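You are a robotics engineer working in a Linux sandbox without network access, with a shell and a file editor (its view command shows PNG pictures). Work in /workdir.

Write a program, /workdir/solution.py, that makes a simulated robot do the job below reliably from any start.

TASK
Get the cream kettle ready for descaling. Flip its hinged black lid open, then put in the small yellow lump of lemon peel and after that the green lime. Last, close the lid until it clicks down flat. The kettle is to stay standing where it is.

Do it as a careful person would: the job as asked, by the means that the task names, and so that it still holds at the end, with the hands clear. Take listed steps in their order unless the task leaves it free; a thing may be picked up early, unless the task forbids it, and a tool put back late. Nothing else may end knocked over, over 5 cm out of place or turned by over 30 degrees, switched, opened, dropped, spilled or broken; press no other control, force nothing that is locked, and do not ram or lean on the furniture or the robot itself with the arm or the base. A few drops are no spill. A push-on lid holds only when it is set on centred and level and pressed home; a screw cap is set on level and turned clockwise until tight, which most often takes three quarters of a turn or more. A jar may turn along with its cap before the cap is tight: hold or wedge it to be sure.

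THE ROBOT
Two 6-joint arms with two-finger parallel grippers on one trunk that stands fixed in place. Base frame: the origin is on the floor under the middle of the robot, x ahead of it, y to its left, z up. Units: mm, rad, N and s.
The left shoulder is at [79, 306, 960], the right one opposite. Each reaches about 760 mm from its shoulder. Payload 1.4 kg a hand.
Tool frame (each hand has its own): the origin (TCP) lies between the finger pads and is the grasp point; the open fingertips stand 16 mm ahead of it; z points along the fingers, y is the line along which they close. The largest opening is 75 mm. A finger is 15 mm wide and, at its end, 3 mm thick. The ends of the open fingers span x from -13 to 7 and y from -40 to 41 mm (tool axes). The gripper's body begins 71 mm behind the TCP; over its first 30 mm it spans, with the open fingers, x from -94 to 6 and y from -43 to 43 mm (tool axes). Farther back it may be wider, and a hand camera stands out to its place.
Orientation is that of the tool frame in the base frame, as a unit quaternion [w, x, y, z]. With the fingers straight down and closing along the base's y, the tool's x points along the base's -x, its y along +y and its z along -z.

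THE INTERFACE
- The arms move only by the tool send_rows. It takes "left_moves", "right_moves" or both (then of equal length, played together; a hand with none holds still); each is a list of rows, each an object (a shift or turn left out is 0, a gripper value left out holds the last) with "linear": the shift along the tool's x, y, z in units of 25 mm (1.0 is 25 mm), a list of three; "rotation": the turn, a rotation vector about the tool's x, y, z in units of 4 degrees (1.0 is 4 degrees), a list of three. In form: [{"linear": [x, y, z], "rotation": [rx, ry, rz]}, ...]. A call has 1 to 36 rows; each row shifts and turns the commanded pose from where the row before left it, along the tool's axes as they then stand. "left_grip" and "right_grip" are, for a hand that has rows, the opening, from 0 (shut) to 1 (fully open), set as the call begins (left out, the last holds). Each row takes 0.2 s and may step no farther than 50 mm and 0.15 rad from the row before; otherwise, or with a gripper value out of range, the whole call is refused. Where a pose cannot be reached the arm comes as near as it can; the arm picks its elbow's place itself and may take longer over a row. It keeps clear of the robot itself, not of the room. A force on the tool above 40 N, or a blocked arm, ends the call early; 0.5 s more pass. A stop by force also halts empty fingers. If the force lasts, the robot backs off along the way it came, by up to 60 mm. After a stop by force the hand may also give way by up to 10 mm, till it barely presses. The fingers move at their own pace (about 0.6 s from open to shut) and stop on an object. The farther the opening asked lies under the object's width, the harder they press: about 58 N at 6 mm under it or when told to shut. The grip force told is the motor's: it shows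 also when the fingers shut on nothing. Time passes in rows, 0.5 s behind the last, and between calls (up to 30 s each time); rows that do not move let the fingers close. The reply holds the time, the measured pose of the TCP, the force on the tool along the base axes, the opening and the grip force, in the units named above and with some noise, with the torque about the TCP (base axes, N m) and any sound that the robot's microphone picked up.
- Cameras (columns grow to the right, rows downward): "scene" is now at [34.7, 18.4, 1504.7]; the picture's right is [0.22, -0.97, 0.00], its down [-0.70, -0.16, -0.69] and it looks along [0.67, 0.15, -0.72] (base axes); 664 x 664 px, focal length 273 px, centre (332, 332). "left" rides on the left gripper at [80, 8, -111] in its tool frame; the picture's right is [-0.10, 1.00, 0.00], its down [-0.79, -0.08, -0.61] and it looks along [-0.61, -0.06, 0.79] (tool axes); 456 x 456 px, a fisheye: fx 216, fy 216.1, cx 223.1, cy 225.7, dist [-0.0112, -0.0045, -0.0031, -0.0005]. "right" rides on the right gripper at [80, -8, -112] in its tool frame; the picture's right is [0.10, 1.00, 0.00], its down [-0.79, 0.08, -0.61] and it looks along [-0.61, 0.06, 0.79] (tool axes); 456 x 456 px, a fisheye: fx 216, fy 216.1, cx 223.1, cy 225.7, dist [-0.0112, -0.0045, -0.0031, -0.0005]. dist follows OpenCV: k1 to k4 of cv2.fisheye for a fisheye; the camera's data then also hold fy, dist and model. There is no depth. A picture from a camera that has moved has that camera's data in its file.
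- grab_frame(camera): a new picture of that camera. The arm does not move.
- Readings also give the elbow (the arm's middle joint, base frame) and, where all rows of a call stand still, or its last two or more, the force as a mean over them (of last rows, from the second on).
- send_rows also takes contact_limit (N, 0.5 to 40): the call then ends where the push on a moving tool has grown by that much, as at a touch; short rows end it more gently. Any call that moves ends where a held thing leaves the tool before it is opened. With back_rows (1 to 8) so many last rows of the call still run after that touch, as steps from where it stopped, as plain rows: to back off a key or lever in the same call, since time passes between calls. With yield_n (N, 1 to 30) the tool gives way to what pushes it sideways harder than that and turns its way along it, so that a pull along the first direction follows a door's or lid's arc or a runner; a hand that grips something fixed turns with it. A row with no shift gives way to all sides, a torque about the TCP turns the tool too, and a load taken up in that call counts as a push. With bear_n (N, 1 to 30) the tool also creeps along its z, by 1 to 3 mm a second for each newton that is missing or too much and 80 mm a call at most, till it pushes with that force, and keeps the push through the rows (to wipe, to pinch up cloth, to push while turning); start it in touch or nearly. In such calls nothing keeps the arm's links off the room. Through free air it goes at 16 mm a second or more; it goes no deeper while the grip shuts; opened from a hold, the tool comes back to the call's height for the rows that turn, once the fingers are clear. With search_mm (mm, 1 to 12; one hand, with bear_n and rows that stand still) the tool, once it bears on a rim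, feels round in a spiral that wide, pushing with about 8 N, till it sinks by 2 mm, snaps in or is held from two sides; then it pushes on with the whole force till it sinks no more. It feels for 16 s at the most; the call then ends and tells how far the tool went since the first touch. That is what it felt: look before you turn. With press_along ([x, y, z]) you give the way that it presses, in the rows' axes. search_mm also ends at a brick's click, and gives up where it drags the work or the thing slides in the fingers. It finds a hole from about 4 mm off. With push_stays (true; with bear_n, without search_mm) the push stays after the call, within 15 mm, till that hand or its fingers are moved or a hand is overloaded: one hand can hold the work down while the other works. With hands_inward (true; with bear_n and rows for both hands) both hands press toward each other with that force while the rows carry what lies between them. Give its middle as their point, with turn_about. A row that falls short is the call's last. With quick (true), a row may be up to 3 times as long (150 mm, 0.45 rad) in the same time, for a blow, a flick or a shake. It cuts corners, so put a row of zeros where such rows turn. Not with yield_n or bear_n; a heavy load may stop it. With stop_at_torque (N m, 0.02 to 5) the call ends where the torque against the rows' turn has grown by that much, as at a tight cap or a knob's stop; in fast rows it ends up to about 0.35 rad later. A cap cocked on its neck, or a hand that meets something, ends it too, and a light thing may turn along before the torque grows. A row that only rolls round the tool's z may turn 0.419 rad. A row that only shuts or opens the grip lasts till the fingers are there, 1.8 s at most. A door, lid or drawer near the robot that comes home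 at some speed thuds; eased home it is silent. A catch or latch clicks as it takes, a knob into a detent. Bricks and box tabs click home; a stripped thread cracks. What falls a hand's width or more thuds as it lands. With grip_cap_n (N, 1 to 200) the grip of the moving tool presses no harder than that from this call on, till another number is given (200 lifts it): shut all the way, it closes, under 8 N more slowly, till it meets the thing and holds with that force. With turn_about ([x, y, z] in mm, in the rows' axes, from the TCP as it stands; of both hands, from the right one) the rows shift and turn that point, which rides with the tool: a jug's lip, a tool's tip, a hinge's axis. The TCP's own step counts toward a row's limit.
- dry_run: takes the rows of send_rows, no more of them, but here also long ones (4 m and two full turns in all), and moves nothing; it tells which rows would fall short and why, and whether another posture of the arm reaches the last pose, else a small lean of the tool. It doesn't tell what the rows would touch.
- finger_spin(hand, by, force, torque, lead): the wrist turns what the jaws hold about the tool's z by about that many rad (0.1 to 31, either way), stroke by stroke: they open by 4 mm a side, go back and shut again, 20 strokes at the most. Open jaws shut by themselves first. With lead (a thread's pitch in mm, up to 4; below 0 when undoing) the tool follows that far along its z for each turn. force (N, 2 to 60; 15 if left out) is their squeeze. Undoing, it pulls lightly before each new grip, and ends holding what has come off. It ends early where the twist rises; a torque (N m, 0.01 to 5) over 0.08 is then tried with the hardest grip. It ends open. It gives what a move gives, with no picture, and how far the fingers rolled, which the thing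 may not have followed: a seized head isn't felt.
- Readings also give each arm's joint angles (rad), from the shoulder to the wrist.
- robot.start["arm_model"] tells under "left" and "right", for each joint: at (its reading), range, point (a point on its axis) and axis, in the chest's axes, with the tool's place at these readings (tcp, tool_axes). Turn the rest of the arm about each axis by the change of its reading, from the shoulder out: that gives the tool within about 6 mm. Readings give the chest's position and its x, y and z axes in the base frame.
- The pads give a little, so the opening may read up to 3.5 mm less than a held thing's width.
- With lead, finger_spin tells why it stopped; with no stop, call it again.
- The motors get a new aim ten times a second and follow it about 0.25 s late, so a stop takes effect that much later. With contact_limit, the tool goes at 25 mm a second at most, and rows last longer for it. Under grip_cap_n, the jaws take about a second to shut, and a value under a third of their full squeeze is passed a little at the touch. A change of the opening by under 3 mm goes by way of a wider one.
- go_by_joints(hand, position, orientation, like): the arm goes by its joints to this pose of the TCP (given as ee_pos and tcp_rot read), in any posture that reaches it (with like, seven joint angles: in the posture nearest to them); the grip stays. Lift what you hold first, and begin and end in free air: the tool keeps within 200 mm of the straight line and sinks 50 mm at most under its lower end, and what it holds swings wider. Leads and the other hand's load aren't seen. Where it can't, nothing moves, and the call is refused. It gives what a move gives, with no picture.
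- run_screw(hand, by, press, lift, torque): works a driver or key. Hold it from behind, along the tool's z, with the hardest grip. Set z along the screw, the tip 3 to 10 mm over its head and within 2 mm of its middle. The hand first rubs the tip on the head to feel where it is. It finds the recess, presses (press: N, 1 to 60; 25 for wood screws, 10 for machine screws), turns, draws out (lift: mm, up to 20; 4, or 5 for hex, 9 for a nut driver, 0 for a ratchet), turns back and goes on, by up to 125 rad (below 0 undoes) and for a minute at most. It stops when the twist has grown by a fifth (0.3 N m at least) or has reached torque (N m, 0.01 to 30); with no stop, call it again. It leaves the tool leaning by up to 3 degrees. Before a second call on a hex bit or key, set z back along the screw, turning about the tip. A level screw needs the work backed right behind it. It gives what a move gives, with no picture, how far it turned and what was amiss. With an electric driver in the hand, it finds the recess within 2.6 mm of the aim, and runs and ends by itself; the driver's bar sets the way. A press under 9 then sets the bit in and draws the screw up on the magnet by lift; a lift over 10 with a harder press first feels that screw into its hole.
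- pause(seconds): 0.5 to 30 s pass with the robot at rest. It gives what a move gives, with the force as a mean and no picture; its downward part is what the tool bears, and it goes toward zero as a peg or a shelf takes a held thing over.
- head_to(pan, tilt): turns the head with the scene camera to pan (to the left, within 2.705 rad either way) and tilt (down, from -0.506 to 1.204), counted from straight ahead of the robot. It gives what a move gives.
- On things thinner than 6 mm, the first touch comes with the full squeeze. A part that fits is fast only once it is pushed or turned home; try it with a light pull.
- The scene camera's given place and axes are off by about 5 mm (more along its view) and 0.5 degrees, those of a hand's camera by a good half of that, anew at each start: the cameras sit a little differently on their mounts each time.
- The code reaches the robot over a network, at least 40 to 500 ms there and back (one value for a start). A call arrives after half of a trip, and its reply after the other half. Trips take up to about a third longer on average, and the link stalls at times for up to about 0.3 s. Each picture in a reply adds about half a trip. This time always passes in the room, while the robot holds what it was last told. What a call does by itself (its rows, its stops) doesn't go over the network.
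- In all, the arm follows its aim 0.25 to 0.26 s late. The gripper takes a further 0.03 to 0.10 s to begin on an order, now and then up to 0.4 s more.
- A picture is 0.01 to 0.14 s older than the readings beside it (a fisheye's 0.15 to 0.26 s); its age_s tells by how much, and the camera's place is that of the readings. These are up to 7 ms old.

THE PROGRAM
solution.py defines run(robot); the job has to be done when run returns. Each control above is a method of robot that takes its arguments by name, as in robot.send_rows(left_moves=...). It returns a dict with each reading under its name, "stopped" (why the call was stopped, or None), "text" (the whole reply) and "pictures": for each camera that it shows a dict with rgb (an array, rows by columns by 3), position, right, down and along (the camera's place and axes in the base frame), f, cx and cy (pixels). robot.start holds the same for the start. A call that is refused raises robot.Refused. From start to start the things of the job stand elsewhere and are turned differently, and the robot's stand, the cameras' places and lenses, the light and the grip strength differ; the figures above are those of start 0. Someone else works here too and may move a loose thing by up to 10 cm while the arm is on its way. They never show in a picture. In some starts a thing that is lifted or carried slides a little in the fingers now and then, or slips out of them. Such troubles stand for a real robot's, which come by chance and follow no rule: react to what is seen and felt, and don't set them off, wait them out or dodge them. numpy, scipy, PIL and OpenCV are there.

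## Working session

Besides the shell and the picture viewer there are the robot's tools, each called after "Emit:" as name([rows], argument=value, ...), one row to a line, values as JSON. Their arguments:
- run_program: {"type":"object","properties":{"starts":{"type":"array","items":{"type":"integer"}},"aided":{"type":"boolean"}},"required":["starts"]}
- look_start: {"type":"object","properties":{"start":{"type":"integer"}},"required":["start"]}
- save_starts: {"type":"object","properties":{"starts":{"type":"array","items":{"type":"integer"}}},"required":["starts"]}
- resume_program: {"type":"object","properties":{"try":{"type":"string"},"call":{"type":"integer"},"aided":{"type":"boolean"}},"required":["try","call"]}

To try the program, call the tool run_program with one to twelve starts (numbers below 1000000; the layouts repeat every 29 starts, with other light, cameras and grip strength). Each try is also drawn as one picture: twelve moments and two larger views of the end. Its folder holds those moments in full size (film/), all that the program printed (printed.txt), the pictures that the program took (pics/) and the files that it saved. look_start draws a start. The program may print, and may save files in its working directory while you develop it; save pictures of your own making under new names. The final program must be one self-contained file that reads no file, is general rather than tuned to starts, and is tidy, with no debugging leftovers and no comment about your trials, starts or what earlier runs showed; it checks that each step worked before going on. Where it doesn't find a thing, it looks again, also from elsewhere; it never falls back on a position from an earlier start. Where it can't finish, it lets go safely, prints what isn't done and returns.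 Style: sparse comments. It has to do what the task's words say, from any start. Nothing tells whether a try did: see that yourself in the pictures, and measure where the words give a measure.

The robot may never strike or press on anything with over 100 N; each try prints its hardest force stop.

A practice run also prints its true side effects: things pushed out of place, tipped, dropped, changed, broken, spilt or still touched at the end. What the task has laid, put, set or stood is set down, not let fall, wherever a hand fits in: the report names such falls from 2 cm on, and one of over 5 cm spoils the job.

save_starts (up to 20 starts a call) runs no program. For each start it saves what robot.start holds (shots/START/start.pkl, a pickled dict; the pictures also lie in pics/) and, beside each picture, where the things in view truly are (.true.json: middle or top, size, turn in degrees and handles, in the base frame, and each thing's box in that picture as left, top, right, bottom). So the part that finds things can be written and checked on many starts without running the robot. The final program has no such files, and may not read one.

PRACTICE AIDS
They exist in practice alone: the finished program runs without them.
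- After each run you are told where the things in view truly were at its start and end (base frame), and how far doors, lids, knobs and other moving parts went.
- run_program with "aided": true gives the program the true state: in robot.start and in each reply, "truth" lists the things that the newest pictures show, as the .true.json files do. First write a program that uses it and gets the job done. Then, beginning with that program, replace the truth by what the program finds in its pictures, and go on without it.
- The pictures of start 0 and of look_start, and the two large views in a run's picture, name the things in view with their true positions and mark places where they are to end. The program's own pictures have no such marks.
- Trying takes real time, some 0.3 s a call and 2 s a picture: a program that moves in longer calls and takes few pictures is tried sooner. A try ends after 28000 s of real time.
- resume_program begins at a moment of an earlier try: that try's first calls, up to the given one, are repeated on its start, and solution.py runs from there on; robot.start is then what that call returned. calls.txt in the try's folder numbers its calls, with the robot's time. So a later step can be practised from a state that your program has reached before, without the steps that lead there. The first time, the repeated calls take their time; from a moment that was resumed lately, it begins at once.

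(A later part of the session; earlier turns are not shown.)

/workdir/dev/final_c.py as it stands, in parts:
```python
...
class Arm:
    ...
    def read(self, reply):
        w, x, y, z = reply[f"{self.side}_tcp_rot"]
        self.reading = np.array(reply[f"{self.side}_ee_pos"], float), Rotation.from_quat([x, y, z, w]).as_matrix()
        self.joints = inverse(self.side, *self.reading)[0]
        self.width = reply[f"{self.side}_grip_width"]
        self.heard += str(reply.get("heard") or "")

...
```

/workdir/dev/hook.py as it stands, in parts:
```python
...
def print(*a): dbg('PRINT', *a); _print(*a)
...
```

View /workdir/dev/v.png

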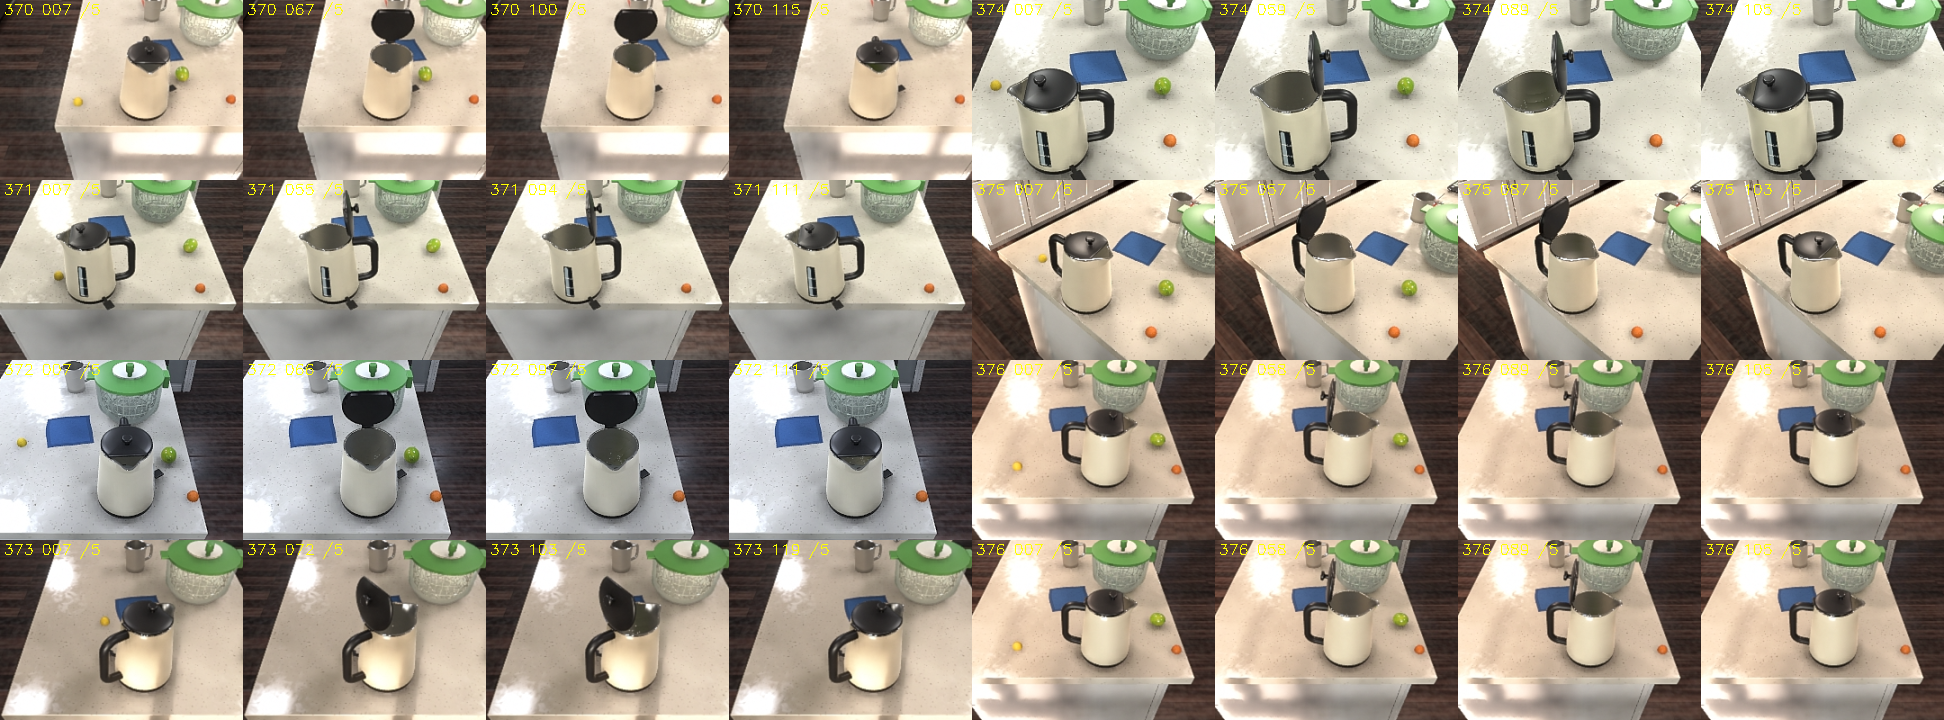

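```bash
cd /workdir && cmp solution.py dev/final_c.py && echo identical && wc -l solution.py && python3 -c "import ast;ast.parse(open('solution.py').read());print('parses')" && grep -nE "open\(|np\.load|pickle|imread|imwrite|truth|\.save\(" solution.py; grep -nE "^(import|from) " solution.py; grep -n "#" solution.py | head -60; ls
```

```text
identical
1690 solution.py
parses
82:    def is_open(self):
2:import itertools
4:import cv2
5:import numpy as np
6:from scipy.spatial.transform import Rotation
8:# Lengths are in mm and angles in rad.
13:# The kettle in its own frame: origin under the body's axis, x toward the handle.
92:# ---------------------------------------------------------------- pictures
114:        # Anything coloured counts as light, so that only black things are dark.
172:# Edges of a finger (tool frame, y from its pad outward), and the shifts that a hand's camera may have on its mount.
188:# ---------------------------------------------------------------- seeing the kettle
483:# ---------------------------------------------------------------- seeing the small things
487:# A thing's place is the middle of its outline, this high over the counter.
562:            # The edge lies where the colour has fallen by half; it is found to a quarter of a pixel.
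601:# ---------------------------------------------------------------- the arm's geometry
606:# Joints: base, shoulder, elbow, wrist pitch, wrist yaw, roll. The elbow and the yaw stay short of their singularities.
689:# ---------------------------------------------------------------- what is in the way
817:    # First the straight way, then random ones with one and two corners, then ever new variants of the best of these.
845:# ---------------------------------------------------------------- plans for the lid
966:# ---------------------------------------------------------------- plans for the fruit
968:# Where between the pads a fruit is best held (tool frame). The peel is a dome and is safe only by its foot.
1098:# ---------------------------------------------------------------- moving an arm
1101:# Friction keeps each moving joint about this far behind its aim.
1266:            # Rows are relative; after a stop only a move to a given pose makes the command known again.
1273:# ---------------------------------------------------------------- the job
1277:FRUIT_SQUEEZE = 18.0  # N; a hard grip crushes the lime
1307:    # Looking
1383:    # The lid
1531:    # The fruit
1601:            # What was corrected sideways may as well have been the fruit's place as the arm's.
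1640:    # Going on after trouble
build.sh
dev
pics
runs
shots
solution.py
src
src_v1
src_v2
src_v3
src_v4
src_v5
start0
```

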